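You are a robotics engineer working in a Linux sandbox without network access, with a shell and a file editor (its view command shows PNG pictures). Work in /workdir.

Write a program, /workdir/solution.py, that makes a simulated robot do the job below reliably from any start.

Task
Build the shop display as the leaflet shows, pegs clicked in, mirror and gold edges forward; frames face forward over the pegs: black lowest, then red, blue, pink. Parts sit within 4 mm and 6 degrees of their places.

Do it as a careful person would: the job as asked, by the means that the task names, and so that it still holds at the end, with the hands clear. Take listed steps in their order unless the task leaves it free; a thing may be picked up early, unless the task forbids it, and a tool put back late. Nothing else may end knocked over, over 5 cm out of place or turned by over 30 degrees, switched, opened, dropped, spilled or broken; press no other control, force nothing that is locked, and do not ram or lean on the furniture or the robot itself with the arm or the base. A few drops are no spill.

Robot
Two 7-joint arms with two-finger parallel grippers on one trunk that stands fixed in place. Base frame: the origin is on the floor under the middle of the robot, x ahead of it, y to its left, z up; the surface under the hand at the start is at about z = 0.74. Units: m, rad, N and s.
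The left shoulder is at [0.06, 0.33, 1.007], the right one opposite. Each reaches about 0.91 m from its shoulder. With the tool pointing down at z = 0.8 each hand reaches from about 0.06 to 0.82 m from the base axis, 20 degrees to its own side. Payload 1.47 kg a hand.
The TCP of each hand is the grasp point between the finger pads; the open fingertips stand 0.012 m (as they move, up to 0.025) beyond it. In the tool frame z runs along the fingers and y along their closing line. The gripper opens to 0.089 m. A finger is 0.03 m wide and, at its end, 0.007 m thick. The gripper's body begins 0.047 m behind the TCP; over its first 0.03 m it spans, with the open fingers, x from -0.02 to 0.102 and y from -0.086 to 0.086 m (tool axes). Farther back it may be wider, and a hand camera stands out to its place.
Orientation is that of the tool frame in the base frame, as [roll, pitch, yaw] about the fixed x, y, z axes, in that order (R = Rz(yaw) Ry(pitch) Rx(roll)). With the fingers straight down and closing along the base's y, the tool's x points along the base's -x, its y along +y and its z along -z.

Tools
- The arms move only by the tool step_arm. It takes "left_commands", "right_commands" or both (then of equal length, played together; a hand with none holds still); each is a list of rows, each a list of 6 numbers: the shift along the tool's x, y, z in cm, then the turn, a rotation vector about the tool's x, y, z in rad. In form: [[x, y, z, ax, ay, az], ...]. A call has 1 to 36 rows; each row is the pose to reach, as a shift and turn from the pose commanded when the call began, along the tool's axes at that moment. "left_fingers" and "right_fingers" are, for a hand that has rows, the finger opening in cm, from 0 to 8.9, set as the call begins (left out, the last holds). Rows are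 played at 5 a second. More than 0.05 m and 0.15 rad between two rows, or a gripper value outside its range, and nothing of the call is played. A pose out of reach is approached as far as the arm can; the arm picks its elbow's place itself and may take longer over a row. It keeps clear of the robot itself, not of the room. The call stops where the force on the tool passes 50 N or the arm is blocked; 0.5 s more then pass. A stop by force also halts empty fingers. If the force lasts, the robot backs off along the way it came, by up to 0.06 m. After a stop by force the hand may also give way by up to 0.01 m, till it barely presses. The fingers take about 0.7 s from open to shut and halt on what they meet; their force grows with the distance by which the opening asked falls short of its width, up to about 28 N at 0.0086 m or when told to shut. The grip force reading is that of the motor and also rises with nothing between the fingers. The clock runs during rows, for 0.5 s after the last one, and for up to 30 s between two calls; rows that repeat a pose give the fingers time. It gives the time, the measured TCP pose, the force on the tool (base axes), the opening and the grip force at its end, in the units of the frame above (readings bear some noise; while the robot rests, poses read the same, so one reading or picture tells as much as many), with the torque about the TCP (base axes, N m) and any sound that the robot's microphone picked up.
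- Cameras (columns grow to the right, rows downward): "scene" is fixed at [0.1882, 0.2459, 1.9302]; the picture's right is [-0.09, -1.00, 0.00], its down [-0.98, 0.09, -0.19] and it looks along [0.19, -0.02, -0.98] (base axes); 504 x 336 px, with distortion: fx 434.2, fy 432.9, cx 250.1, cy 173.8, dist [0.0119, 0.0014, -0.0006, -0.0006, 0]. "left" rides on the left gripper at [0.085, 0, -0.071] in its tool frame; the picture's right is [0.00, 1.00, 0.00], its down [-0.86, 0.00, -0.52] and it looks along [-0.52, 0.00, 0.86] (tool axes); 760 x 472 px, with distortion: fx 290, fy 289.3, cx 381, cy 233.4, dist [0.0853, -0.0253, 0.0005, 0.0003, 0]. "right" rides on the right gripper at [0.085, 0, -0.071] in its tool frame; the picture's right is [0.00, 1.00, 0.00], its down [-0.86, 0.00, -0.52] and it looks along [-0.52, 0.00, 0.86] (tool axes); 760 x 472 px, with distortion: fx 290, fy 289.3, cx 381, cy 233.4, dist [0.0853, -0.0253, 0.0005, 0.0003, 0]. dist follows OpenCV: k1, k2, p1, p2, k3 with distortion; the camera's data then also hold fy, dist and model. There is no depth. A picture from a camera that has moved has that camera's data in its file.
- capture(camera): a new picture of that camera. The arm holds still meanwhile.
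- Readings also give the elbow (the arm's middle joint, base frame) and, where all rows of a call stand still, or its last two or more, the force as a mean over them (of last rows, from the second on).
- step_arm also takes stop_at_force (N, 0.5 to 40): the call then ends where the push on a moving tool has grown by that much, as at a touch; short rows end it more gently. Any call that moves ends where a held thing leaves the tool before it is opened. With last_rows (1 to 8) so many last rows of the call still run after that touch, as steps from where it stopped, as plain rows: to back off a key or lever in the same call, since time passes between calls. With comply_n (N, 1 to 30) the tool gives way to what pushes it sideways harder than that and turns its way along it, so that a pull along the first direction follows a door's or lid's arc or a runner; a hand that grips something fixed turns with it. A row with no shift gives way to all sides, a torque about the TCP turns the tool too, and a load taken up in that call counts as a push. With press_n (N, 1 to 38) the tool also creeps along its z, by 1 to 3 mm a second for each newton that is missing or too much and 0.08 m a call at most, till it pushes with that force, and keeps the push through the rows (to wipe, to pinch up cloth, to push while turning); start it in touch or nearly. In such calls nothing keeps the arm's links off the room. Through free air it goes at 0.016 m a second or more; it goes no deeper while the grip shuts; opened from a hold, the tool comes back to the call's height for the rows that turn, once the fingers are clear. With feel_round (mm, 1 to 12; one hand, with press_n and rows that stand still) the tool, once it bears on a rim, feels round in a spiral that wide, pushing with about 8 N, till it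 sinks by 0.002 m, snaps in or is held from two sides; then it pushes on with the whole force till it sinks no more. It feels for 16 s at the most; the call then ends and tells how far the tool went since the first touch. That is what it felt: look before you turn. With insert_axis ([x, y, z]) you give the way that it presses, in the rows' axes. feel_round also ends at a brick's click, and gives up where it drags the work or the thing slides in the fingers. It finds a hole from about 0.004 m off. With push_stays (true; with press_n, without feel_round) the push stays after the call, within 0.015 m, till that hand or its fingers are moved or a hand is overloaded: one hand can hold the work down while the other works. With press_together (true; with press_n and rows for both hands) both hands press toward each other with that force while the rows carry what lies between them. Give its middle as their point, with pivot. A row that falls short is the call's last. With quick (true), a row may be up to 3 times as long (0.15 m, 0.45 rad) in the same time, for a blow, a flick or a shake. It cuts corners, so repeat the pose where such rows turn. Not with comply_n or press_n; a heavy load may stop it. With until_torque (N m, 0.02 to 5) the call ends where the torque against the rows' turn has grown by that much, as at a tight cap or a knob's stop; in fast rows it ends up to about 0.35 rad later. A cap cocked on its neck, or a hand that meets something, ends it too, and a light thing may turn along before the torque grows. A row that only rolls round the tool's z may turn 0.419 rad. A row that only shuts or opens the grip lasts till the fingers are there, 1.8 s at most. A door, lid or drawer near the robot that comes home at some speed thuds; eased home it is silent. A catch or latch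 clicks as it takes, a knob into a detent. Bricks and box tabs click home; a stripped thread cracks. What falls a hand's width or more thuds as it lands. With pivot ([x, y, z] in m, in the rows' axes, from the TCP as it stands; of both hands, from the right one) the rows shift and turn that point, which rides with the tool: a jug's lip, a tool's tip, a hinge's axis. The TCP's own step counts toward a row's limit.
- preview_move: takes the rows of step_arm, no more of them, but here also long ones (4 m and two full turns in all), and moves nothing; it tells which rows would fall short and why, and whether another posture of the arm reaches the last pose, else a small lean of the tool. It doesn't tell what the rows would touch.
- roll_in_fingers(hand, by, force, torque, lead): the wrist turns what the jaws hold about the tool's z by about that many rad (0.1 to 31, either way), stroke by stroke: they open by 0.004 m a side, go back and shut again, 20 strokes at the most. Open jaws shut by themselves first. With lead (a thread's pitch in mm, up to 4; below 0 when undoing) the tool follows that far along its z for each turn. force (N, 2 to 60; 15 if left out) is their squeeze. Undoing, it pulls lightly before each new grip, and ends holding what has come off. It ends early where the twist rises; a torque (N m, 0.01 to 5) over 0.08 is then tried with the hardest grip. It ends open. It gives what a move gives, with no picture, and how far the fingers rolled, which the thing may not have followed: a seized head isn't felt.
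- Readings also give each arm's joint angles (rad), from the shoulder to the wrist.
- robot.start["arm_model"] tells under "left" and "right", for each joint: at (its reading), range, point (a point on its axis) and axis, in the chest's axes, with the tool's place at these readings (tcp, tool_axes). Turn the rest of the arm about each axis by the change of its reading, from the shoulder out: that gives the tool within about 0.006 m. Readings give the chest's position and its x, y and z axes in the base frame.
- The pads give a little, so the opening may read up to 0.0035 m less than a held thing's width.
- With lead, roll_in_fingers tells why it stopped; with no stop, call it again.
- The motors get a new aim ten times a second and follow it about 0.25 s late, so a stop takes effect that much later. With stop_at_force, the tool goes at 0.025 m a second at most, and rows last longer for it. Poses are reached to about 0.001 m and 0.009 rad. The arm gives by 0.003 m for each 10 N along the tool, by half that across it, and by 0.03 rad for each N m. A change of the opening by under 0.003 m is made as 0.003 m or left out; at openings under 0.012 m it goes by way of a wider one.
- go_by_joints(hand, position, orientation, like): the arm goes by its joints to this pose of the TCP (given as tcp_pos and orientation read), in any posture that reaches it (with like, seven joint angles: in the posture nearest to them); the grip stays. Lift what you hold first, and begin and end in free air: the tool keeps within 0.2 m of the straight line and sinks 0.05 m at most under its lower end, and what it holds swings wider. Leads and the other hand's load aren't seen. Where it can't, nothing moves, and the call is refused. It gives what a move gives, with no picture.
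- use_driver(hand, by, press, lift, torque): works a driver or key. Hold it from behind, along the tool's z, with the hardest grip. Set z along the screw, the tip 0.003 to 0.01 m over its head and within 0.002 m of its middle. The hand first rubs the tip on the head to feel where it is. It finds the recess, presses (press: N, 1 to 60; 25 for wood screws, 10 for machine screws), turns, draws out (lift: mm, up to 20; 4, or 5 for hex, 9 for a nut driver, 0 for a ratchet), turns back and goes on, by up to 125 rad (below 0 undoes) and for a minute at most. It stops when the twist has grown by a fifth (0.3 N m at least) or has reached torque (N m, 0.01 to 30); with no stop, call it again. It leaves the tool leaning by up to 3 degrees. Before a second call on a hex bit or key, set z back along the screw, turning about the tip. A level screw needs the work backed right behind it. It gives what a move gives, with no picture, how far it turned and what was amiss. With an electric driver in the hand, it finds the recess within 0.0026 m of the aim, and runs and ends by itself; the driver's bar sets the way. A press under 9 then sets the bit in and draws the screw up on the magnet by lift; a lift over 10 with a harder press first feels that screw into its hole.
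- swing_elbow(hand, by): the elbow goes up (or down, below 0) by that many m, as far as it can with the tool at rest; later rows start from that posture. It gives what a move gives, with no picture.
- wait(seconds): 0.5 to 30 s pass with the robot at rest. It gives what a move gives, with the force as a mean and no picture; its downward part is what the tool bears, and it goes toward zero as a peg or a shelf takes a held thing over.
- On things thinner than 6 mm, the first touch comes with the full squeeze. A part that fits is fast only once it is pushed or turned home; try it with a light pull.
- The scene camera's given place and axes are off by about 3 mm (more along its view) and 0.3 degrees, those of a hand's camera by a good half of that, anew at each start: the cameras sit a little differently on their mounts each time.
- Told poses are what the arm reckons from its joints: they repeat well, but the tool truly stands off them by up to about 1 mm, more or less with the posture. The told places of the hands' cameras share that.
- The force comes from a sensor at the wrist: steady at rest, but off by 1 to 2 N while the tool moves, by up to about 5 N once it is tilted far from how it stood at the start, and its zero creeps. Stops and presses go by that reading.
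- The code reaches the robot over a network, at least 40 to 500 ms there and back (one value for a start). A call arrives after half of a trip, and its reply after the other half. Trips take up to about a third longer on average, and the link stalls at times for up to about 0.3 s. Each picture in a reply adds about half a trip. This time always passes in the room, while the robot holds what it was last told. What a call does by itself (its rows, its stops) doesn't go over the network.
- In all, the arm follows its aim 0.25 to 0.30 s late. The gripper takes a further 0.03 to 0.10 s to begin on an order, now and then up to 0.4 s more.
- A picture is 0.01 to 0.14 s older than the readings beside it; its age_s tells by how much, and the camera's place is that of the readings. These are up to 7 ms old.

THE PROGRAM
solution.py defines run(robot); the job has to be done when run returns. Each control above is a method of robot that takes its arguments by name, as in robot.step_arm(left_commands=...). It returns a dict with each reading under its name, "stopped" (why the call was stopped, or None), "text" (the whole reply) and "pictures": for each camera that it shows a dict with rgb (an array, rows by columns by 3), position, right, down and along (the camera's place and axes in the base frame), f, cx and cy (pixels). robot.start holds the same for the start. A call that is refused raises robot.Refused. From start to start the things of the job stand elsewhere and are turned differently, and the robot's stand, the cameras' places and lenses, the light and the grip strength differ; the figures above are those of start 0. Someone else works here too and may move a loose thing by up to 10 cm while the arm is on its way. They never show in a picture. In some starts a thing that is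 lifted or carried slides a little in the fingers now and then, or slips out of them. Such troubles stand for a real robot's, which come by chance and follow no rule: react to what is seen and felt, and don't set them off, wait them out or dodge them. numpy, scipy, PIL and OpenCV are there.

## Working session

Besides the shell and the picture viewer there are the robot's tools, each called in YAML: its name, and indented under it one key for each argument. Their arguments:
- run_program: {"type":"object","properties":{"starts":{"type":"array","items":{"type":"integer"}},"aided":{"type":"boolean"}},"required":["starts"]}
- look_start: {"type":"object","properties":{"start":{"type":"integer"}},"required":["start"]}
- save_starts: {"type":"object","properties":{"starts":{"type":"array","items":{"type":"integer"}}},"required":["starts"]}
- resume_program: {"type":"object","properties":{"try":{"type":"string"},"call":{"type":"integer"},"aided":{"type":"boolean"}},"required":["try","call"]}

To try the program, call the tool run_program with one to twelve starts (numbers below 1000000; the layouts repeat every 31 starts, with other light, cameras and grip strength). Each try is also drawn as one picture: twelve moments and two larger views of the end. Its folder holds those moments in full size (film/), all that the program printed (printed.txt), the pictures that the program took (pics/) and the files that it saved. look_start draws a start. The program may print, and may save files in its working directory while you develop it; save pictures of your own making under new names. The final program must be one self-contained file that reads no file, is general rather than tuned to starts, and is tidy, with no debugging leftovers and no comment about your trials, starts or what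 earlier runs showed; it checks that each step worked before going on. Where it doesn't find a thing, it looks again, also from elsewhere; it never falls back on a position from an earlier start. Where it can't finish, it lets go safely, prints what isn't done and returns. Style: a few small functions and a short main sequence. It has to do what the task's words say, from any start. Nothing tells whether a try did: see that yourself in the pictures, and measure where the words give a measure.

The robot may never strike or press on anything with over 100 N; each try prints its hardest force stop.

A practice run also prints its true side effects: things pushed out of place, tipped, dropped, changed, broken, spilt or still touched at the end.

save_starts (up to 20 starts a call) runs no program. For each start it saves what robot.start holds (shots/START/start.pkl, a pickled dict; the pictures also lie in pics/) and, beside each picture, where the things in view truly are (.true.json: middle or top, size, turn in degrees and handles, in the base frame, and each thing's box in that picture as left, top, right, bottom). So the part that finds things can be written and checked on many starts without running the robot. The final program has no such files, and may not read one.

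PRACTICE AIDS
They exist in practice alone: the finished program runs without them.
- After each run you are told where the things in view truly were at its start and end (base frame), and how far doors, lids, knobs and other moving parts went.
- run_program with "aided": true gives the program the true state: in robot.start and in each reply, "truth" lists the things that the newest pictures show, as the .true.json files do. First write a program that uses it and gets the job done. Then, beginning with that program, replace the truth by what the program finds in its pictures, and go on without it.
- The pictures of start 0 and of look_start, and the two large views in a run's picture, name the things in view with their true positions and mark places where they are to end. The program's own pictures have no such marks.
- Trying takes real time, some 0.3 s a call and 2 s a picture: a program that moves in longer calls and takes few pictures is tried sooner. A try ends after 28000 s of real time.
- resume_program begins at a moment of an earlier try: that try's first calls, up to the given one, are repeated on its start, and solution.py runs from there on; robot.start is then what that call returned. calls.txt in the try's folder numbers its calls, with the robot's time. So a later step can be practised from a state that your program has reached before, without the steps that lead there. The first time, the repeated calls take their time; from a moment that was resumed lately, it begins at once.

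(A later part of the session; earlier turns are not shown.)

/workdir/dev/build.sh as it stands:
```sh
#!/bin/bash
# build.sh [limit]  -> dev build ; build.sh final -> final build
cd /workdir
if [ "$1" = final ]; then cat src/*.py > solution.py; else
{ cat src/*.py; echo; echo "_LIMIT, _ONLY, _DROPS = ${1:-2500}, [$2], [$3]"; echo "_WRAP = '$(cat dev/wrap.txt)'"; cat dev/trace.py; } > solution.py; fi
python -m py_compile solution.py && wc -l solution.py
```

View /workdir/runs/037_start180/film.png

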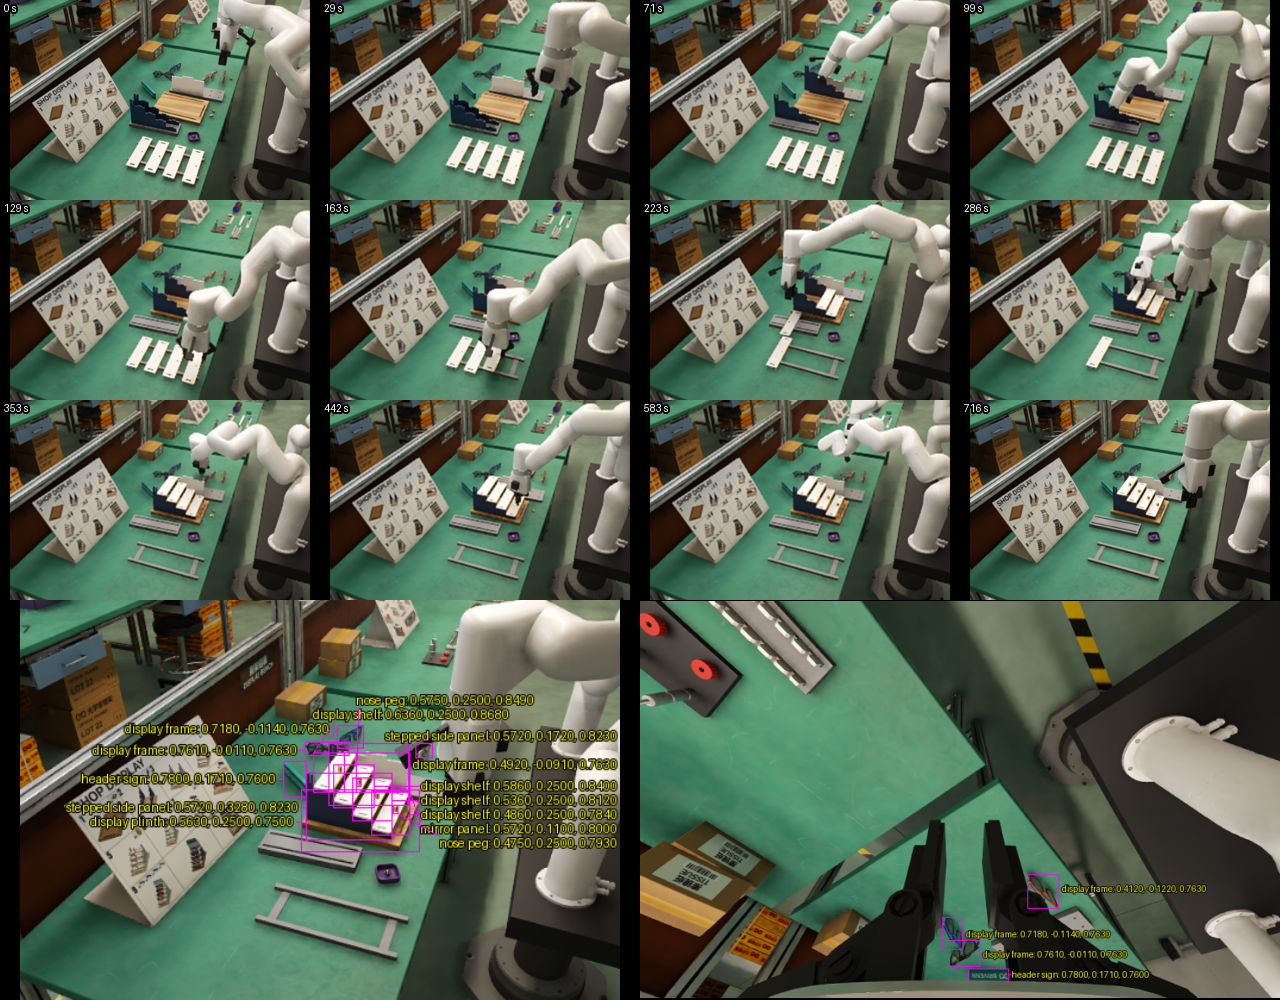

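```bash
cd /workdir; cp -r src src_037; dev/build.sh final; python -m pyflakes solution.py 2>&1 | head; grep -nE "#" solution.py | grep -v "# ------" | cut -c1-170; grep -nE "open\(|pickle|import " solution.py; awk 'length>140' solution.py | wc -l; sed -n 175,260p src/f_plans.py
```

```text
2269 solution.py
python3.13: No module named pyflakes
165:# Axes as in the finished display: x to the viewer's right, y to the back, z up, from the middle of the foot.
231:PAINTS = {  # Ranges of hue (degrees), saturation and brightness: from, wholly from, wholly to, to.
684:    GIVE = np.array([0.2, 0.2, 0.45]) * MM  # For each newton along the tool's axes.
1005:    lies: tuple = ((0, 0, 0),)  # The turns (degrees) in which it rests on the bench; it is put aside in the first.
1006:    twins: tuple = ((0, 0, 0),)  # The turns that leave it as it is.
1008:    depth: float = 0  # How far it sinks into or over what takes it (mm).
1009:    sidestep: float = 0  # How far in front of its seat it comes down (mm).
1010:    drop: float = 0  # How far above its seat it is let go, for want of room for the fingers (mm).
1011:    blank: tuple = ()  # Spans along x and z of a patch of its face that has print only when it is upside down (mm).
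1012:    push: float = 12  # The force to feel it home with; none for what is only set down.
1013:    wobble: float = 0.008  # How much it may stand askew between the pads.
1048:    missing: int = 0  # How many searches for it have failed in a row.
1074:        self.leeway = 1 if self.kind.push else 0.8  # The misfit that passes; it grows a little with each check.
1095:SEEN = 0.3  # The share of its edges from which a thing counts as seen.
1096:STOCK = (  # Things that are looked for together, each with its place in the group (mm).
6:import contextlib
7:import functools
8:import itertools
9:import math
10:from dataclasses import dataclass, field, replace
12:import cv2
13:import numpy as np
14:from scipy.linalg import block_diag
15:from scipy.spatial.transform import Rotation
10
    return [shifts[end] for end, in cheapest(np.where(free, costs, math.inf), 10)]


def plan_drag(bench, thing):
    """A hand, a pose of its shut fingertips and a shift, to draw a shelf along its rails or to push a part from behind; or None."""
    points, count = place(thing.pose, thing.kind.shape.corners), 3000
    for shift in clear_shifts(bench, thing):
        if thing.on_rails():
            tools = fingertips_at(np.tile(np.r_[thing.centre()[:2], points[:, 2].max()], (count // 4, 1)))
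        else:
            rear = points[points @ unit(shift) < (points @ unit(shift)).min() + 0.012]
            tools = fingertips_at(RANDOM.dirichlet(np.ones(len(rear)), count) @ rear + RANDOM.normal(size=(count, 3)) * 0.007 - 0.012 * unit(shift))
            tools = tools[clearance(moved(gripper(0), tools), thing.boxes()) > 2 * MM]
            tools = tools[clearance(moved(fingers(0), pose(0.02 * unit(shift)) @ tools), thing.boxes()) < -2 * MM]
        touches = np.zeros(len(tools), GRASP)
        touches['entry'], touches['taking'] = tools, moved(swept_hand(0, 0), tools)
        for hand, touch in cheapest(hold_costs(bench.arms, pose(np.linspace(0, shift, 6)), touches, True, bench.boxes(thing)).max(1), 1):
            return bench.arms[hand], tools[touch], shift
    return None


def display_before(bench, seat, site):
    """The boxes of all that will stand in the display when this seat's turn comes."""
    return joined(moved(each.kind.shape.boxes, site @ each.at) for each in bench.seats[:bench.seats.index(seat)])


def reach_costs(bench, sites):
    """For each pose of the plinth: how much harder than need be the seats above the side panels are to reach."""
    costs, fixtures = np.zeros(len(sites)), bench.boxes(bench.plinth, *bench.parts())
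    for seat in bench.seats[:2:-1]:
        grasps, live = seat.kind.grasps, np.isfinite(costs)
        grasps = grasps[clearance(moved(grasps['leaving'], seat.at), display_before(bench, seat, np.eye(4)), MM) > 0.5 * MM]
        grasps = grasps[np.argsort(grasps['cost'])[:60]]
        if live.any():
            costs[live] += hold_costs(bench.arms, sites[live] @ seat.at, grasps, False, fixtures, seat.kind.depth).min((0, 2)) - grasps['cost'][0]
    return costs


def swept_plinth(bench, site):
    """The room that the plinth needs on its way to a site."""
    return moved(bench.plinth.kind.hull, straight(bench.plinth.pose, site, 0.025)).ravel()


def dish_spots(bench):
    """Where the dish is, and then the clear spots to which it could be slid with its ball, which rolls, still in its place."""
    steps = [(0.024 * math.cos(way), 0.024 * math.sin(way), 0, 0, 0, turn) for way in np.arange(0, 6.2, 0.2) for turn in (0, 0.25, -0.25)]
    spots = nudged(bench.dish.origin, np.zeros(3), np.array(steps))
    clear = clearance(moved(DISH.boxes, spots), bench.boxes(bench.dish)) > 6 * MM
    return np.r_[[bench.dish.pose], spots[clear & (within(bench.outline, place(spots, DISH.corners)).min(1) > 0.01)]]


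def choose_site(bench, tries=5):
    """Where to build: None for where the plinth stands, or a nearer place if some seats are hard to reach from there."""
    here, count = settled(bench, bench.plinth, bench.plinth.pose), 2000
    stay = reach_costs(bench, here[None])[0]
    if stay < 5:
        return None
    steps = RANDOM.uniform((-0.22, -0.08, 0, 0, 0, -0.35), (0, 0.08, 0, 0, 0, 0.35), (count, 6)) * RANDOM.random((count, 1)) ** 0.5
    if bench.site is not None:
        steps[0] = np.r_[(bench.site - here)[:3, 3], turn_of(bench.site @ inverse(here))]
    ways = nudged(here, np.zeros(3), steps[:, None] * np.linspace(0.2, 1, 5)[:, None])
    sweeps, hull = moved(bench.plinth.kind.hull, ways)[..., 0], corners(bench.plinth.kind.hull)[0]
    free = clearance(sweeps, bench.boxes(bench.plinth, bench.dish, *bench.parts())) > 6 * MM
    free &= within(bench.outline, place(ways[:, -1], hull)).min(1) > 0.02
    order = np.argsort((steps[:, 0] + 0.08 * RANDOM.random(count)) - (np.arange(count) == 0))
    for spots, gain in (([bench.dish.pose], 3), (dish_spots(bench), 12)):
        room = np.max([clearance(sweeps, moved(DISH.boxes, spot)) for spot in spots], 0)
        picked = order[(free & (room > 6 * MM))[order]][:400:5]
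        if len(picked):
            crowd = sum(clearance(sweeps[picked], thing.boxes()) < 0.012 for thing in bench.loose() if not thing.lost)
            costs = reach_costs(bench, ways[picked, -1]) + 20 * length(steps[picked, :3]) + 12 * np.abs(steps[picked, 5]) + 2 * crowd
            if costs.min() + gain < stay:
                return ways[picked[costs.argmin()], -1]
    return choose_site(bench, tries - 1) if math.isinf(stay) and tries else None
```

```bash
cd /workdir; (OMP_NUM_THREADS=1 timeout 280 python dev/dry.py 16 0 > /tmp/dryA.txt 2>&1 &); OMP_NUM_THREADS=1 timeout 280 python dev/dry.py 15 3 > /tmp/dryB.txt 2>&1; sleep 20; cut -c1-600 /tmp/dryA.txt /tmp/dryB.txt
```

```text
16 UNBLOCK:she sid *2 UNBLOCK:she DRAW[-65. -10.]-8 *2 UNBLOCK:she *4 UNBLOCK:she DRAG:she l[  -0. -110.    0.][ 8.  8. 17.][ 0.7 -0.1 -0.7] she H peg put *3 H peg *3 mir hea nam go bla go red blu pin OK robot 875s pics 129 cpu 117s
 0 sid *2 she *4 put H peg go H peg *2 go put H peg mir hea nam bla red blu pin noroute OK robot 805s pics 120 cpu 38s
15 UNBLOCK:she sid *2 UNBLOCK:she DRAW[-71.  11.]-0 UNBLOCK:she *4 UNBLOCK:she DRAG:she l[   7. -110.    0.][ 5. 12. 15.][ 0.7  0.1 -0.8] she H peg *2 go peg go H peg mir hea nam bla go red go blu pin noroute *2 go *2 OK robot 794s pics 115 cpu 69s
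 3 ASIDE:peg put ASIDE:peg go put sid *2 DRAW[-108.  -30.]1 she *4 H peg *2 put H peg go H peg mir hea nam bla red blu pin go OK robot 877s pics 127 cpu 88s
```

```bash
cd /workdir; grep -l Traceback runs/0[23]*/log.txt; for f in $(grep -l Traceback runs/0[23]*/log.txt); do grep -A30 Traceback $f | grep -E "Error|error" | head -2; done; ls runs/0[23]*/log.txt | wc -l; head -c 600 solution.py; tail -20 solution.py
```

```text
runs/028_start32/log.txt
runs/028_start43/log.txt
runs/028_start47/log.txt
runs/028_start49/log.txt
runs/028_start50/log.txt
runs/028_start52/log.txt
140
"""Builds the shop display of the leaflet from the parts on the bench.

Every part, rack and gripper is a set of painted boxes. The same boxes serve to find a part in the
pictures, to measure its pose, and to keep the arms clear. Poses are 4 x 4 matrices; shapes are in mm.
"""
import contextlib
import functools
import itertools
import math
from dataclasses import dataclass, field, replace

import cv2
import numpy as np
from scipy.linalg import block_diag
from scipy.spatial.transform import Rotation

MM = 0.001
TABLE = 0.74
X, Y, Z = np.eye(3)
RANDOM = np.random.default_rng(0)


# -------------def build(bench):
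    views = overview(bench)
    survey(bench, views)
    if any(thing.lost for thing in bench.things):
        survey(bench, views + overview(bench))
    for seat in bench.seats[1:]:
        if seat in bench.seats[1:4:2]:
            prepare(bench)
        fill(bench, seat)
    inspect(bench)


def run(robot):
    cv2.setNumThreads(1)
    bench = Bench(robot)
    attempt(build, bench)
    for arm in bench.arms:
        attempt(Bench.park, bench, arm)
    missing = [seat.kind.name for seat in bench.seats if not (seat.thing and seat.clicked)]
    print('not done: ' + ', '.join(missing) if missing else 'the display is built')
```

```bash
cd /workdir; for s in 32 43 47 49 50 52; do grep -A40 Traceback runs/028_start$s/log.txt | grep -vE "^\s+(File|\^|~)" | tail -2 | cut -c1-200; done
```

```text
    r = f(*a, **k)
    guess = search_round(bench, thing, views, radius, wrong)
    r = f(*a, **k)
    guess = search_round(bench, thing, views, radius, wrong)
    r = f(*a, **k)
    guess = search_round(bench, thing, views, radius, wrong)
    r = f(*a, **k)
    guess = search_round(bench, thing, views, radius, wrong)
    r = f(*a, **k)
    guess = search_round(bench, thing, views, radius, wrong)
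    r = f(*a, **k)
    guess = search_round(bench, thing, views, radius, wrong)
```

run_program:
  starts: [186,189,192,195,198,201,202,204,207,210,213,216]

```text
start 186: the program ran to its end; ended at 964 s after 475 calls; force stops 0; side effects: none; picture: runs/038_start186/film.png
truly, at the start (base frame, m): display plinth middle [0.513, 0.2, 0.75], turned -90.0 degrees; stepped side panel middle [0.538, 0.402, 0.819], turned -8.0 degrees; stepped side panel middle [0.531, 0.354, 0.819], turned -8.0 degrees; display shelf middle [0.366, 0.632, 0.754], turned -109.0 degrees; display frame middle [0.491, -0.175, 0.763], turned 96.0 degrees; display shelf middle [0.439, 0.607, 0.754], turned -109.0 degrees; display frame middle [0.353, -0.188, 0.763], turned -91.0 degrees; display shelf middle [0.513, 0.581, 0.754], turned -109.0 degrees; display frame middle [0.54, -0.213, 0.763], turned -92.0 degrees; display shelf middle [0.587, 0.555, 0.754], turned -109.0 degrees; display frame middle [0.428, -0.124, 0.763], turned -114.0 degrees; mirror panel middle [0.545, 0.046, 0.8], turned 0.0 degrees; header sign middle [0.313, 0.024, 0.76], turned -99.0 degrees; name plate middle [0.545, -0.026, 0.763], turned 0.0 degrees; nose peg middle [0.312, -0.162, 0.746], turned 81.0 degrees; nose peg middle [0.344, 0.31, 0.746], turned -173.0 degrees
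truly, at the end (base frame, m): display plinth middle [0.513, 0.2, 0.75], turned -90.0 degrees; stepped side panel middle [0.522, 0.278, 0.823], turned 0.0 degrees; stepped side panel middle [0.521, 0.122, 0.823], turned 0.0 degrees; display shelf middle [0.435, 0.2, 0.784], turned -90.0 degrees; display frame middle [0.427, 0.201, 0.81], turned -90.0 degrees; display shelf middle [0.485, 0.2, 0.812], turned -90.0 degrees; display frame middle [0.476, 0.2, 0.838], turned -90.0 degrees; display shelf middle [0.535, 0.2, 0.84], turned -90.0 degrees; display frame middle [0.527, 0.2, 0.866], turned -91.0 degrees; display shelf middle [0.585, 0.2, 0.868], turned -90.0 degrees; display frame middle [0.577, 0.202, 0.894], turned -91.0 degrees; mirror panel middle [0.621, 0.199, 0.92], turned -90.0 degrees; header sign middle [0.622, 0.2, 0.984], turned -90.0 degrees; nose peg middle [0.524, 0.2, 0.849], turned 30.0 degrees; nose peg middle [0.474, 0.2, 0.821], turned 30.0 degrees; nose peg middle [0.574, 0.2, 0.877], turned 163.0 degrees
truly, parts that move: right temple turns from 0 (shut) to 90 (open) degrees: 0 at the start, 0 to 0 on the way, 0 at the end
the black frame does not sit right
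the display is built

start 189: the program ran to its end; ended at 995 s after 461 calls; force stops 0; side effects: none; picture: runs/038_start189/film.png
truly, at the start (base frame, m): display plinth middle [0.71, 0.147, 0.75], turned -92.0 degrees; stepped side panel middle [0.678, 0.336, 0.819], turned -4.0 degrees; stepped side panel middle [0.675, 0.288, 0.819], turned -4.0 degrees; display shelf middle [0.489, 0.512, 0.754], turned -99.0 degrees; display frame middle [0.445, -0.13, 0.763], turned -68.0 degrees; display shelf middle [0.566, 0.501, 0.754], turned -99.0 degrees; display frame middle [0.523, -0.231, 0.763], turned -91.0 degrees; display shelf middle [0.644, 0.489, 0.754], turned -99.0 degrees; display frame middle [0.856, -0.095, 0.763], turned -97.0 degrees; display shelf middle [0.721, 0.477, 0.754], turned -99.0 degrees; display frame middle [0.573, -0.204, 0.763], turned -106.0 degrees; mirror panel middle [0.694, -0.02, 0.8], turned 2.0 degrees; header sign middle [0.651, -0.243, 0.76], turned 76.0 degrees; name plate middle [0.696, -0.092, 0.763], turned 2.0 degrees; nose peg middle [0.892, 0.12, 0.746], turned -93.0 degrees; nose peg middle [0.513, 0.258, 0.746], turned -48.0 degrees
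truly, at the end (base frame, m): display plinth middle [0.601, 0.11, 0.75], turned -93.0 degrees; stepped side panel middle [0.615, 0.187, 0.823], turned -3.0 degrees; stepped side panel middle [0.606, 0.032, 0.823], turned -3.0 degrees; display shelf middle [0.524, 0.115, 0.784], turned -93.0 degrees; display frame middle [0.516, 0.115, 0.81], turned -93.0 degrees; display shelf middle [0.574, 0.112, 0.812], turned -93.0 degrees; display frame middle [0.566, 0.113, 0.838], turned -94.0 degrees; display shelf middle [0.624, 0.109, 0.84], turned -93.0 degrees; display frame middle [0.617, 0.108, 0.866], turned -94.0 degrees; display shelf middle [0.673, 0.106, 0.868], turned -93.0 degrees; display frame middle [0.666, 0.106, 0.894], turned -94.0 degrees; mirror panel middle [0.71, 0.104, 0.92], turned -93.0 degrees; header sign middle [0.71, 0.103, 0.984], turned 86.0 degrees; name plate middle [0.486, 0.117, 0.767], turned -93.0 degrees; nose peg middle [0.563, 0.112, 0.821], turned 129.0 degrees; nose peg middle [0.662, 0.106, 0.877], turned 126.0 degrees
the display is built

start 192: the program ran to its end; ended at 1065 s after 504 calls; force stops 0; side effects: none; picture: runs/038_start192/film.png
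truly, at the start (base frame, m): display plinth middle [0.413, 0.2, 0.75], turned -90.0 degrees; stepped side panel middle [0.441, 0.393, 0.819], turned -9.0 degrees; stepped side panel middle [0.433, 0.346, 0.819], turned -9.0 degrees; display shelf middle [0.325, 0.578, 0.754], turned -99.0 degrees; display frame middle [0.427, -0.15, 0.763], turned 81.0 degrees; display shelf middle [0.402, 0.565, 0.754], turned -99.0 degrees; display frame middle [0.215, -0.109, 0.763], turned -96.0 degrees; display shelf middle [0.479, 0.553, 0.754], turned -99.0 degrees; display frame middle [0.517, -0.16, 0.763], turned -81.0 degrees; display shelf middle [0.556, 0.54, 0.754], turned -99.0 degrees; display frame middle [0.278, -0.149, 0.763], turned -109.0 degrees; mirror panel middle [0.469, 0.053, 0.8], turned -4.0 degrees; header sign middle [0.466, 0.017, 0.766], turned -4.0 degrees; name plate middle [0.464, -0.019, 0.763], turned -4.0 degrees; nose peg middle [0.342, -0.249, 0.746], turned 117.0 degrees; nose peg middle [0.24, 0.274, 0.746], turned 63.0 degrees
truly, at the end (base frame, m): display plinth middle [0.413, 0.2, 0.75], turned -90.0 degrees; stepped side panel middle [0.422, 0.278, 0.823], turned 0.0 degrees; stepped side panel middle [0.422, 0.122, 0.823], turned 0.0 degrees; display shelf middle [0.336, 0.2, 0.784], turned -90.0 degrees; display frame middle [0.327, 0.201, 0.81], turned -91.0 degrees; display shelf middle [0.385, 0.2, 0.812], turned -90.0 degrees; display frame middle [0.378, 0.201, 0.838], turned -90.0 degrees; display shelf middle [0.435, 0.2, 0.84], turned -90.0 degrees; display frame middle [0.427, 0.199, 0.866], turned -90.0 degrees; display shelf middle [0.485, 0.2, 0.868], turned -90.0 degrees; display frame middle [0.478, 0.201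, 0.894], turned -89.0 degrees; mirror panel middle [0.522, 0.2, 0.92], turned -90.0 degrees; header sign middle [0.522, 0.2, 0.984], turned -90.0 degrees; name plate middle [0.297, 0.2, 0.767], turned 90.0 degrees; nose peg middle [0.374, 0.2, 0.821], turned 58.0 degrees; nose peg middle [0.325, 0.2, 0.793], turned 94.0 degrees
truly, parts that move: left temple turns from 8 (shut) to 90 (open) degrees: 8 at the start, 8 to 8 on the way, 8 at the end
the display is built

start 195: the program ran to its end; ended at 1011 s after 491 calls; force stops 0; side effects: none; picture: runs/038_start195/film.png
truly, at the start (base frame, m): display plinth middle [0.502, 0.213, 0.75], turned -90.0 degrees; stepped side panel middle [0.587, 0.424, 0.819], turned 0.0 degrees; stepped side panel middle [0.587, 0.376, 0.819], turned 0.0 degrees; display shelf middle [0.366, 0.57, 0.754], turned -85.0 degrees; display frame middle [0.54, -0.188, 0.763], turned -73.0 degrees; display shelf middle [0.444, 0.577, 0.754], turned -85.0 degrees; display frame middle [0.362, -0.163, 0.763], turned -126.0 degrees; display shelf middle [0.522, 0.583, 0.754], turned -85.0 degrees; display frame middle [0.65, -0.191, 0.763], turned -117.0 degrees; display shelf middle [0.599, 0.59, 0.754], turned -85.0 degrees; display frame middle [0.438, -0.17, 0.763], turned -85.0 degrees; mirror panel middle [0.527, 0.036, 0.8], turned -2.0 degrees; header sign middle [0.75, -0.084, 0.76], turned 55.0 degrees; name plate middle [0.524, -0.036, 0.763], turned -2.0 degrees; nose peg middle [0.308, 0.095, 0.746], turned -95.0 degrees; nose peg middle [0.338, 0.15, 0.746], turned -23.0 degrees
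truly, at the end (base frame, m): display plinth middle [0.502, 0.213, 0.75], turned -90.0 degrees; stepped side panel middle [0.511, 0.135, 0.823], turned 0.0 degrees; stepped side panel middle [0.511, 0.291, 0.823], turned 0.0 degrees; display shelf middle [0.424, 0.213, 0.784], turned -90.0 degrees; display frame middle [0.416, 0.214, 0.81], turned -90.0 degrees; display shelf middle [0.474, 0.213, 0.812], turned -90.0 degrees; display frame middle [0.467, 0.215, 0.838], turned -90.0 degrees; display shelf middle [0.524, 0.213, 0.84], turned -90.0 degrees; display frame middle [0.516, 0.214, 0.866], turned -90.0 degrees; display shelf middle [0.574, 0.213, 0.868], turned -90.0 degrees; display frame middle [0.566, 0.214, 0.894], turned -90.0 degrees; mirror panel middle [0.611, 0.213, 0.92], turned -90.0 degrees; header sign middle [0.611, 0.213, 0.984], turned 90.0 degrees; name plate middle [0.386, 0.212, 0.767], turned -90.0 degrees; nose peg middle [0.413, 0.213, 0.793], turned 2.0 degrees; nose peg middle [0.513, 0.213, 0.849], turned 31.0 degrees
the peg is not where it was
the red frame does not sit right
the display is built

start 198: the program ran to its end; ended at 1099 s after 501 calls; force stops 0; side effects: none; picture: runs/038_start198/film.png
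truly, at the start (base frame, m): display plinth middle [0.651, 0.299, 0.75], turned -96.0 degrees; stepped side panel middle [0.689, 0.492, 0.819], turned 2.0 degrees; stepped side panel middle [0.69, 0.444, 0.819], turned 2.0 degrees; display shelf middle [0.486, 0.716, 0.754], turned -103.0 degrees; display frame middle [0.847, 0.035, 0.763], turned 149.0 degrees; display shelf middle [0.562, 0.698, 0.754], turned -103.0 degrees; display frame middle [0.463, -0.069, 0.763], turned -94.0 degrees; display shelf middle [0.638, 0.68, 0.754], turned -103.0 degrees; display frame middle [0.723, -0.027, 0.763], turned -90.0 degrees; display shelf middle [0.714, 0.662, 0.754], turned -103.0 degrees; display frame middle [0.656, -0.035, 0.763], turned -119.0 degrees; mirror panel middle [0.65, 0.15, 0.8], turned -1.0 degrees; header sign middle [0.582, -0.064, 0.76], turned 86.0 degrees; name plate middle [0.649, 0.078, 0.763], turned -1.0 degrees; nose peg middle [0.405, -0.059, 0.746], turned 154.0 degrees; nose peg middle [0.453, 0.349, 0.746], turned 135.0 degrees
truly, at the end (base frame, m): display plinth middle [0.61, 0.311, 0.75], turned -98.0 degrees; stepped side panel middle [0.608, 0.232, 0.823], turned -8.0 degrees; stepped side panel middle [0.63, 0.387, 0.823], turned -8.0 degrees; display shelf middle [0.533, 0.322, 0.784], turned -98.0 degrees; display frame middle [0.525, 0.323, 0.81], turned -98.0 degrees; display shelf middle [0.583, 0.315, 0.812], turned -98.0 degrees; display frame middle [0.575, 0.316, 0.838], turned -98.0 degrees; display shelf middle [0.632, 0.308, 0.84], turned -98.0 degrees; display frame middle [0.624, 0.309, 0.866], turned -97.0 degrees; display shelf middle [0.682, 0.301, 0.868], turned -98.0 degrees; display frame middle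 [0.674, 0.302, 0.894], turned -98.0 degrees; mirror panel middle [0.718, 0.296, 0.92], turned -98.0 degrees; header sign middle [0.718, 0.296, 0.984], turned -98.0 degrees; name plate middle [0.495, 0.327, 0.767], turned -98.0 degrees; nose peg middle [0.572, 0.316, 0.821], turned 53.0 degrees; nose peg middle [0.671, 0.302, 0.877], turned 58.0 degrees
the peg is not where it was
the display is built

start 201: the program ran to its end; ended at 978 s after 441 calls; force stops 0; side effects: none; picture: runs/038_start201/film.png
truly, at the start (base frame, m): display plinth middle [0.659, 0.302, 0.75], turned -89.0 degrees; stepped side panel middle [0.698, 0.505, 0.819], turned 0.0 degrees; stepped side panel middle [0.698, 0.457, 0.819], turned 0.0 degrees; display shelf middle [0.591, 0.66, 0.754], turned -93.0 degrees; display frame middle [0.694, -0.07, 0.763], turned 75.0 degrees; display shelf middle [0.669, 0.656, 0.754], turned -93.0 degrees; display frame middle [0.508, -0.108, 0.763], turned -114.0 degrees; display shelf middle [0.747, 0.651, 0.754], turned -93.0 degrees; display frame middle [0.8, -0.053, 0.763], turned -61.0 degrees; display shelf middle [0.825, 0.647, 0.754], turned -93.0 degrees; display frame middle [0.587, -0.063, 0.763], turned -102.0 degrees; mirror panel middle [0.722, 0.122, 0.8], turned -3.0 degrees; header sign middle [0.726, 0.173, 0.76], turned -175.0 degrees; name plate middle [0.719, 0.05, 0.763], turned -3.0 degrees; nose peg middle [0.478, 0.015, 0.746], turned -17.0 degrees; nose peg middle [0.595, 0.118, 0.762], turned -114.0 degrees
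truly, at the end (base frame, m): display plinth middle [0.595, 0.322, 0.75], turned -88.0 degrees; stepped side panel middle [0.601, 0.4, 0.823], turned 2.0 degrees; stepped side panel middle [0.606, 0.244, 0.823], turned 2.0 degrees; display shelf middle [0.518, 0.319, 0.784], turned -88.0 degrees; display frame middle [0.51, 0.319, 0.81], turned -88.0 degrees; display shelf middle [0.567, 0.321, 0.812], turned -88.0 degrees; display frame middle [0.559, 0.321, 0.838], turned -89.0 degrees; display shelf middle [0.617, 0.322, 0.84], turned -88.0 degrees; display frame middle [0.609, 0.323, 0.866], turned -88.0 degrees; display shelf middle [0.667, 0.324, 0.868], turned -88.0 degrees; display frame middle [0.658, 0.325, 0.894], turned -88.0 degrees; mirror panel middle [0.704, 0.325, 0.92], turned -88.0 degrees; header sign middle [0.704, 0.325, 0.984], turned 92.0 degrees; name plate middle [0.479, 0.318, 0.767], turned 92.0 degrees; nose peg middle [0.507, 0.319, 0.793], turned 94.0 degrees; nose peg middle [0.606, 0.322, 0.849], turned 8.0 degrees
the display is built

start 202: the program ran to its end; ended at 1202 s after 548 calls; force stops 0; side effects: ball was pushed out of place; picture: runs/038_start202/film.png
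truly, at the start (base frame, m): display plinth middle [0.724, 0.166, 0.75], turned -92.0 degrees; stepped side panel middle [0.664, 0.353, 0.819], turned -1.0 degrees; stepped side panel middle [0.664, 0.305, 0.819], turned -1.0 degrees; display shelf middle [0.603, 0.489, 0.754], turned -64.0 degrees; display frame middle [0.63, -0.118, 0.763], turned 0.0 degrees; display shelf middle [0.673, 0.524, 0.754], turned -64.0 degrees; display frame middle [0.518, -0.18, 0.763], turned -97.0 degrees; display shelf middle [0.743, 0.558, 0.754], turned -64.0 degrees; display frame middle [0.816, -0.203, 0.763], turned -62.0 degrees; display shelf middle [0.813, 0.593, 0.754], turned -64.0 degrees; display frame middle [0.674, -0.217, 0.763], turned -91.0 degrees; mirror panel middle [0.699, 0.013, 0.8], turned 0.0 degrees; header sign middle [0.699, -0.023, 0.766], turned 0.0 degrees; name plate middle [0.699, -0.059, 0.763], turned 0.0 degrees; nose peg middle [0.56, -0.211, 0.746], turned 1.0 degrees; nose peg middle [0.451, -0.164, 0.746], turned -37.0 degrees
truly, at the end (base frame, m): display plinth middle [0.668, 0.163, 0.75], turned -103.0 degrees; stepped side panel middle [0.694, 0.237, 0.823], turned -13.0 degrees; stepped side panel middle [0.66, 0.085, 0.823], turned -13.0 degrees; display shelf middle [0.593, 0.18, 0.784], turned -103.0 degrees; display frame middle [0.586, 0.182, 0.81], turned -103.0 degrees; display shelf middle [0.641, 0.169, 0.812], turned -103.0 degrees; display frame middle [0.634, 0.171, 0.838], turned -103.0 degrees; display shelf middle [0.69, 0.158, 0.84], turned -103.0 degrees; display frame middle [0.683, 0.161, 0.866], turned -105.0 degrees; display shelf middle [0.739, 0.147, 0.868], turned -103.0 degrees; display frame middle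 [0.731, 0.15, 0.894], turned -103.0 degrees; mirror panel middle [0.775, 0.139, 0.92], turned -103.0 degrees; header sign middle [0.775, 0.139, 0.984], turned 77.0 degrees; name plate middle [0.555, 0.188, 0.767], turned -102.0 degrees; nose peg middle [0.679, 0.16, 0.849], turned 35.0 degrees; nose peg middle [0.582, 0.182, 0.793], turned 43.0 degrees
the peg is not where it was
the right hand found no way
the display is built

start 204: the program ran to its end; ended at 1087 s after 498 calls; force stops 0; side effects: none; picture: runs/038_start204/film.png
truly, at the start (base frame, m): display plinth middle [0.563, 0.3, 0.75], turned -90.0 degrees; stepped side panel middle [0.584, 0.491, 0.819], turned 0.0 degrees; stepped side panel middle [0.583, 0.443, 0.819], turned 0.0 degrees; display shelf middle [0.485, 0.694, 0.754], turned -103.0 degrees; display frame middle [0.578, -0.113, 0.763], turned -118.0 degrees; display shelf middle [0.561, 0.676, 0.754], turned -103.0 degrees; display frame middle [0.429, -0.066, 0.763], turned -85.0 degrees; display shelf middle [0.637, 0.658, 0.754], turned -103.0 degrees; display frame middle [0.677, -0.085, 0.763], turned -96.0 degrees; display shelf middle [0.712, 0.64, 0.754], turned -103.0 degrees; display frame middle [0.51, -0.105, 0.763], turned -86.0 degrees; mirror panel middle [0.552, 0.161, 0.8], turned 3.0 degrees; header sign middle [0.739, 0.13, 0.76], turned 141.0 degrees; name plate middle [0.556, 0.089, 0.763], turned 3.0 degrees; nose peg middle [0.359, 0.398, 0.746], turned 82.0 degrees; nose peg middle [0.381, -0.094, 0.746], turned -163.0 degrees
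truly, at the end (base frame, m): display plinth middle [0.563, 0.3, 0.75], turned -90.0 degrees; stepped side panel middle [0.572, 0.378, 0.823], turned 0.0 degrees; stepped side panel middle [0.572, 0.222, 0.823], turned 0.0 degrees; display shelf middle [0.486, 0.3, 0.784], turned -90.0 degrees; display frame middle [0.478, 0.3, 0.81], turned -90.0 degrees; display shelf middle [0.535, 0.3, 0.812], turned -90.0 degrees; display frame middle [0.528, 0.3, 0.838], turned -91.0 degrees; display shelf middle [0.585, 0.3, 0.84], turned -90.0 degrees; display frame middle [0.578, 0.3, 0.866], turned -90.0 degrees; display shelf middle [0.635, 0.3, 0.868], turned -90.0 degrees; display frame middle [0.627, 0.301, 0.894], turned -90.0 degrees; mirror panel middle [0.672, 0.299, 0.92], turned -90.0 degrees; header sign middle [0.672, 0.299, 0.984], turned 90.0 degrees; name plate middle [0.447, 0.3, 0.767], turned -90.0 degrees; nose peg middle [0.624, 0.3, 0.877], turned 124.0 degrees; nose peg middle [0.524, 0.3, 0.821], turned 14.0 degrees
the shelf slipped out of the fingers
the peg is not where it was
the name plate slipped out of the fingers
the display is built

start 207: the program ran to its end; ended at 1088 s after 494 calls; force stops 0; side effects: none; picture: runs/038_start207/film.png
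truly, at the start (base frame, m): display plinth middle [0.463, 0.15, 0.75], turned -90.0 degrees; stepped side panel middle [0.494, 0.338, 0.819], turned -4.0 degrees; stepped side panel middle [0.49, 0.29, 0.819], turned -4.0 degrees; display shelf middle [0.384, 0.47, 0.754], turned -74.0 degrees; display frame middle [0.5, -0.197, 0.763], turned -98.0 degrees; display shelf middle [0.459, 0.491, 0.754], turned -74.0 degrees; display frame middle [0.343, -0.239, 0.763], turned -86.0 degrees; display shelf middle [0.534, 0.513, 0.754], turned -74.0 degrees; display frame middle [0.687, -0.168, 0.763], turned -84.0 degrees; display shelf middle [0.609, 0.534, 0.754], turned -74.0 degrees; display frame middle [0.392, -0.195, 0.763], turned -99.0 degrees; mirror panel middle [0.532, 0.003, 0.8], turned -2.0 degrees; header sign middle [0.531, -0.033, 0.766], turned -2.0 degrees; name plate middle [0.53, -0.069, 0.763], turned -2.0 degrees; nose peg middle [0.64, 0.189, 0.746], turned -109.0 degrees; nose peg middle [0.296, -0.147, 0.746], turned -39.0 degrees
truly, at the end (base frame, m): display plinth middle [0.463, 0.15, 0.75], turned -90.0 degrees; stepped side panel middle [0.472, 0.228, 0.823], turned 0.0 degrees; stepped side panel middle [0.472, 0.072, 0.823], turned 0.0 degrees; display shelf middle [0.385, 0.15, 0.784], turned -90.0 degrees; display shelf middle [0.436, 0.15, 0.812], turned -90.0 degrees; display frame middle [0.427, 0.149, 0.838], turned -90.0 degrees; display shelf middle [0.485, 0.15, 0.84], turned -90.0 degrees; display frame middle [0.478, 0.15, 0.866], turned -91.0 degrees; display shelf middle [0.535, 0.15, 0.868], turned -90.0 degrees; display frame middle [0.527, 0.152, 0.894], turned -90.0 degrees; mirror panel middle [0.572,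 0.15, 0.92], turned -90.0 degrees; header sign middle [0.572, 0.15, 0.984], turned -90.0 degrees; name plate middle [0.347, 0.15, 0.767], turned -90.0 degrees; nose peg middle [0.524, 0.15, 0.877], turned 149.0 degrees; nose peg middle [0.425, 0.15, 0.821], turned 165.0 degrees; nose peg middle [0.474, 0.15, 0.849], turned 166.0 degrees
truly, parts that move: left temple turns from 8 (shut) to 90 (open) degrees: 8 at the start, 8 to 8 on the way, 8 at the end; left temple turns from 8 (shut) to 90 (open) degrees: 8 at the start, 8 to 8 on the way, 8 at the end; left temple turns from 8 (shut) to 90 (open) degrees: 8 at the start, 8 to 8 on the way, 8 at the end; right temple turns from 0 (shut) to 90 (open) degrees: 0 at the start, 0 to 0 on the way, 0 at the end
the peg is not where it was
the peg is not where it was
there is no room round the peg
there is no room round the peg
the header slipped out of the fingers
the display is built

start 210: the program ran to its end; ended at 1148 s after 515 calls; force stops 0; side effects: none; picture: runs/038_start210/film.png
truly, at the start (base frame, m): display plinth middle [0.481, 0.293, 0.75], turned -81.0 degrees; stepped side panel middle [0.543, 0.511, 0.819], turned -6.0 degrees; stepped side panel middle [0.538, 0.463, 0.819], turned -6.0 degrees; display shelf middle [0.375, 0.662, 0.754], turned -88.0 degrees; display frame middle [0.403, -0.13, 0.763], turned 91.0 degrees; display shelf middle [0.453, 0.665, 0.754], turned -88.0 degrees; display frame middle [0.318, 0.009, 0.763], turned -101.0 degrees; display shelf middle [0.531, 0.667, 0.754], turned -88.0 degrees; display frame middle [0.597, -0.076, 0.763], turned -93.0 degrees; display shelf middle [0.609, 0.67, 0.754], turned -88.0 degrees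; display frame middle [0.46, -0.059, 0.763], turned -76.0 degrees; mirror panel middle [0.562, 0.126, 0.8], turned -6.0 degrees; header sign middle [0.725, 0.308, 0.76], turned -72.0 degrees; name plate middle [0.554, 0.054, 0.763], turned -6.0 degrees; nose peg middle [0.408, -0.033, 0.746], turned 12.0 degrees; nose peg middle [0.716, 0.108, 0.746], turned -176.0 degrees
truly, at the end (base frame, m): display plinth middle [0.475, 0.292, 0.75], turned -84.0 degrees; stepped side panel middle [0.476, 0.371, 0.823], turned 6.0 degrees; stepped side panel middle [0.492, 0.216, 0.823], turned 6.0 degrees; display shelf middle [0.398, 0.285, 0.784], turned -84.0 degrees; display frame middle [0.39, 0.283, 0.81], turned -86.0 degrees; display shelf middle [0.447, 0.289, 0.812], turned -84.0 degrees; display frame middle [0.44, 0.291, 0.838], turned -84.0 degrees; display shelf middle [0.497, 0.294, 0.84], turned -84.0 degrees; display frame middle [0.489, 0.293, 0.866], turned -84.0 degrees; display shelf middle [0.547, 0.3, 0.868], turned -84.0 degrees; display frame middle [0.539, 0.3, 0.894], turned -84.0 degrees; mirror panel middle [0.583, 0.303, 0.92], turned -84.0 degrees; header sign middle [0.583, 0.303, 0.984], turned -84.0 degrees; name plate middle [0.36, 0.28, 0.767], turned -84.0 degrees; nose peg middle [0.436, 0.288, 0.821], turned 166.0 degrees; nose peg middle [0.486, 0.293, 0.849], turned -28.0 degrees
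truly, parts that move: right temple turns from 0 (shut) to 90 (open) degrees: 0 at the start, 0 to 0 on the way, 0 at the end; left temple turns from 8 (shut) to 90 (open) degrees: 8 at the start, 8 to 8 on the way, 8 at the end; right temple turns from 0 (shut) to 90 (open) degrees: 0 at the start, 0 to 0 on the way, 0 at the end; right temple turns from 0 (shut) to 90 (open) degrees: 0 at the start, 0 to 0 on the way, 0 at the end
the peg is not where it was
the peg is not where it was
the display is built

start 213: the program ran to its end; ended at 972 s after 444 calls; force stops 0; side effects: none; picture: runs/038_start213/film.png
truly, at the start (base frame, m): display plinth middle [0.518, 0.201, 0.75], turned -85.0 degrees; stepped side panel middle [0.532, 0.392, 0.819], turned -1.0 degrees; stepped side panel middle [0.531, 0.344, 0.819], turned -1.0 degrees; display shelf middle [0.431, 0.578, 0.754], turned -90.0 degrees; display frame middle [0.523, -0.123, 0.763], turned 81.0 degrees; display shelf middle [0.509, 0.578, 0.754], turned -90.0 degrees; display frame middle [0.335, -0.135, 0.763], turned -94.0 degrees; display shelf middle [0.587, 0.579, 0.754], turned -90.0 degrees; display frame middle [0.594, -0.15, 0.763], turned -97.0 degrees; display shelf middle [0.665, 0.579, 0.754], turned -90.0 degrees; display frame middle [0.464, -0.156, 0.763], turned -94.0 degrees; mirror panel middle [0.537, 0.054, 0.8], turned -2.0 degrees; header sign middle [0.767, 0.005, 0.76], turned 89.0 degrees; name plate middle [0.535, -0.018, 0.763], turned -2.0 degrees; nose peg middle [0.343, 0.21, 0.746], turned 10.0 degrees; nose peg middle [0.3, 0.162, 0.746], turned -172.0 degrees
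truly, at the end (base frame, m): display plinth middle [0.518, 0.201, 0.75], turned -85.0 degrees; stepped side panel middle [0.52, 0.279, 0.823], turned 5.0 degrees; stepped side panel middle [0.533, 0.124, 0.823], turned 5.0 degrees; display shelf middle [0.44, 0.195, 0.784], turned -85.0 degrees; display frame middle [0.432, 0.195, 0.81], turned -86.0 degrees; display shelf middle [0.49, 0.199, 0.812], turned -85.0 degrees; display frame middle [0.481, 0.199, 0.838], turned -85.0 degrees; display shelf middle [0.54, 0.203, 0.84], turned -85.0 degrees; display frame middle [0.532, 0.202, 0.866], turned -85.0 degrees; display shelf middle [0.589, 0.207, 0.868], turned -85.0 degrees; display frame middle [0.581, 0.206, 0.894], turned -86.0 degrees; mirror panel middle [0.626, 0.209, 0.92], turned -85.0 degrees; header sign middle [0.626, 0.209, 0.984], turned 95.0 degrees; name plate middle [0.402, 0.191, 0.767], turned -85.0 degrees; nose peg middle [0.529, 0.202, 0.849], turned 155.0 degrees; nose peg middle [0.578, 0.206, 0.877], turned 157.0 degrees
the peg is not where it was
the peg is not where it was
the display is built

start 216: the program ran to its end; ended at 1396 s after 462 calls; force stops 0; side effects: none; picture: runs/038_start216/film.png
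truly, at the start (base frame, m): display plinth middle [0.5, 0.253, 0.75], turned -92.0 degrees; stepped side panel middle [0.509, 0.457, 0.819], turned -3.0 degrees; stepped side panel middle [0.506, 0.409, 0.819], turned -3.0 degrees; display shelf middle [0.35, 0.652, 0.754], turned -99.0 degrees; display frame middle [0.547, -0.077, 0.763], turned 93.0 degrees; display shelf middle [0.427, 0.64, 0.754], turned -99.0 degrees; display frame middle [0.381, -0.162, 0.763], turned -99.0 degrees; display shelf middle [0.504, 0.628, 0.754], turned -99.0 degrees; display frame middle [0.614, -0.147, 0.763], turned -103.0 degrees; display shelf middle [0.581, 0.616, 0.754], turned -99.0 degrees; display frame middle [0.464, -0.082, 0.763], turned -120.0 degrees; mirror panel middle [0.545, 0.096, 0.8], turned 0.0 degrees; header sign middle [0.325, 0.156, 0.76], turned -82.0 degrees; name plate middle [0.545, 0.024, 0.763], turned 0.0 degrees; nose peg middle [0.38, -0.032, 0.746], turned -161.0 degrees; nose peg middle [0.416, 0.123, 0.746], turned -115.0 degrees
truly, at the end (base frame, m): display plinth middle [0.5, 0.253, 0.75], turned -92.0 degrees; stepped side panel middle [0.512, 0.331, 0.823], turned -2.0 degrees; stepped side panel middle [0.507, 0.175, 0.823], turned -2.0 degrees; display shelf middle [0.422, 0.256, 0.784], turned -92.0 degrees; display frame middle [0.547, -0.077, 0.763], turned 93.0 degrees; display shelf middle [0.473, 0.254, 0.812], turned -92.0 degrees; display frame middle [0.381, -0.162, 0.763], turned -99.0 degrees; display shelf middle [0.522, 0.253, 0.84], turned -92.0 degrees; display frame middle [0.614, -0.147, 0.763], turned -103.0 degrees; display shelf middle [0.572, 0.251, 0.868], turned -92.0 degrees; display frame middle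 [0.464, -0.082, 0.763], turned -120.0 degrees; mirror panel middle [0.544, 0.096, 0.8], turned 0.0 degrees; header sign middle [0.325, 0.156, 0.76], turned -82.0 degrees; nose peg middle [0.462, 0.255, 0.821], turned 56.0 degrees; nose peg middle [0.5, 0.141, 0.746], turned 8.0 degrees; nose peg middle [0.511, 0.253, 0.849], turned 119.0 degrees
the peg is not where it was
the fingers missed the peg
the fingers missed the peg
the fingers missed the peg
there is no room round the peg
the hands can not get at the peg
the hands can not get at the peg
the hands can not get at the peg
the hands can not get at the peg
the hands can not get at the peg
the hands can not get at the peg
the hands can not get at the peg
the hands can not get at the peg
the hands can not get at the peg
the hands can not get at the peg
the hands can not get at the peg
the hands can not get at the peg
no peg could be put in its place
not done: peg, mirror, header, name plate, black frame, red frame, blue frame, pink frame
```

```bash
cd /workdir; ls runs/038_start202 runs/038_start202/film | head -40; ls runs/038_start216/pics | grep png | wc -l; head -5 runs/038_start216/calls.txt; ls runs/038_start216/pics | head -12; cat runs/038_start216/pics/$(ls runs/038_start216/pics | grep json | sed -n 20p) | head -c 1200
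```

```text
runs/038_start202:
calls.txt
film
film.png
pics
printed.txt
solution.py

runs/038_start202/film:
00_0s.png
01_63s.png
02_92s.png
03_162s.png
04_233s.png
05_290s.png
06_403s.png
07_499s.png
08_696s.png
09_962s.png
10_1073s.png
11_1202s.png
149
1 3.6 s step_arm
2 10.8 s step_arm
3 11.2 s capture
4 14.4 s step_arm
5 14.8 s capture
000_left.json
000_left.png
000_right.json
000_right.png
000_scene.json
000_scene.png
004_right.json
004_right.png
006_right.json
006_right.png
009_right.json
009_right.png
{"position": [0.5753, 0.4533, 0.9237], "right": [-0.0454, -0.9989, -0.0049], "down": [-0.9869, 0.0441, 0.1552], "along": [-0.1548, 0.0119, -0.9879], "f": 290.0, "cx": 381.0, "cy": 233.4, "fy": 289.3, "dist": [0.0853, -0.0253, 0.0005, 0.0003, 0], "model": "radial", "age_s": 0.035}
```

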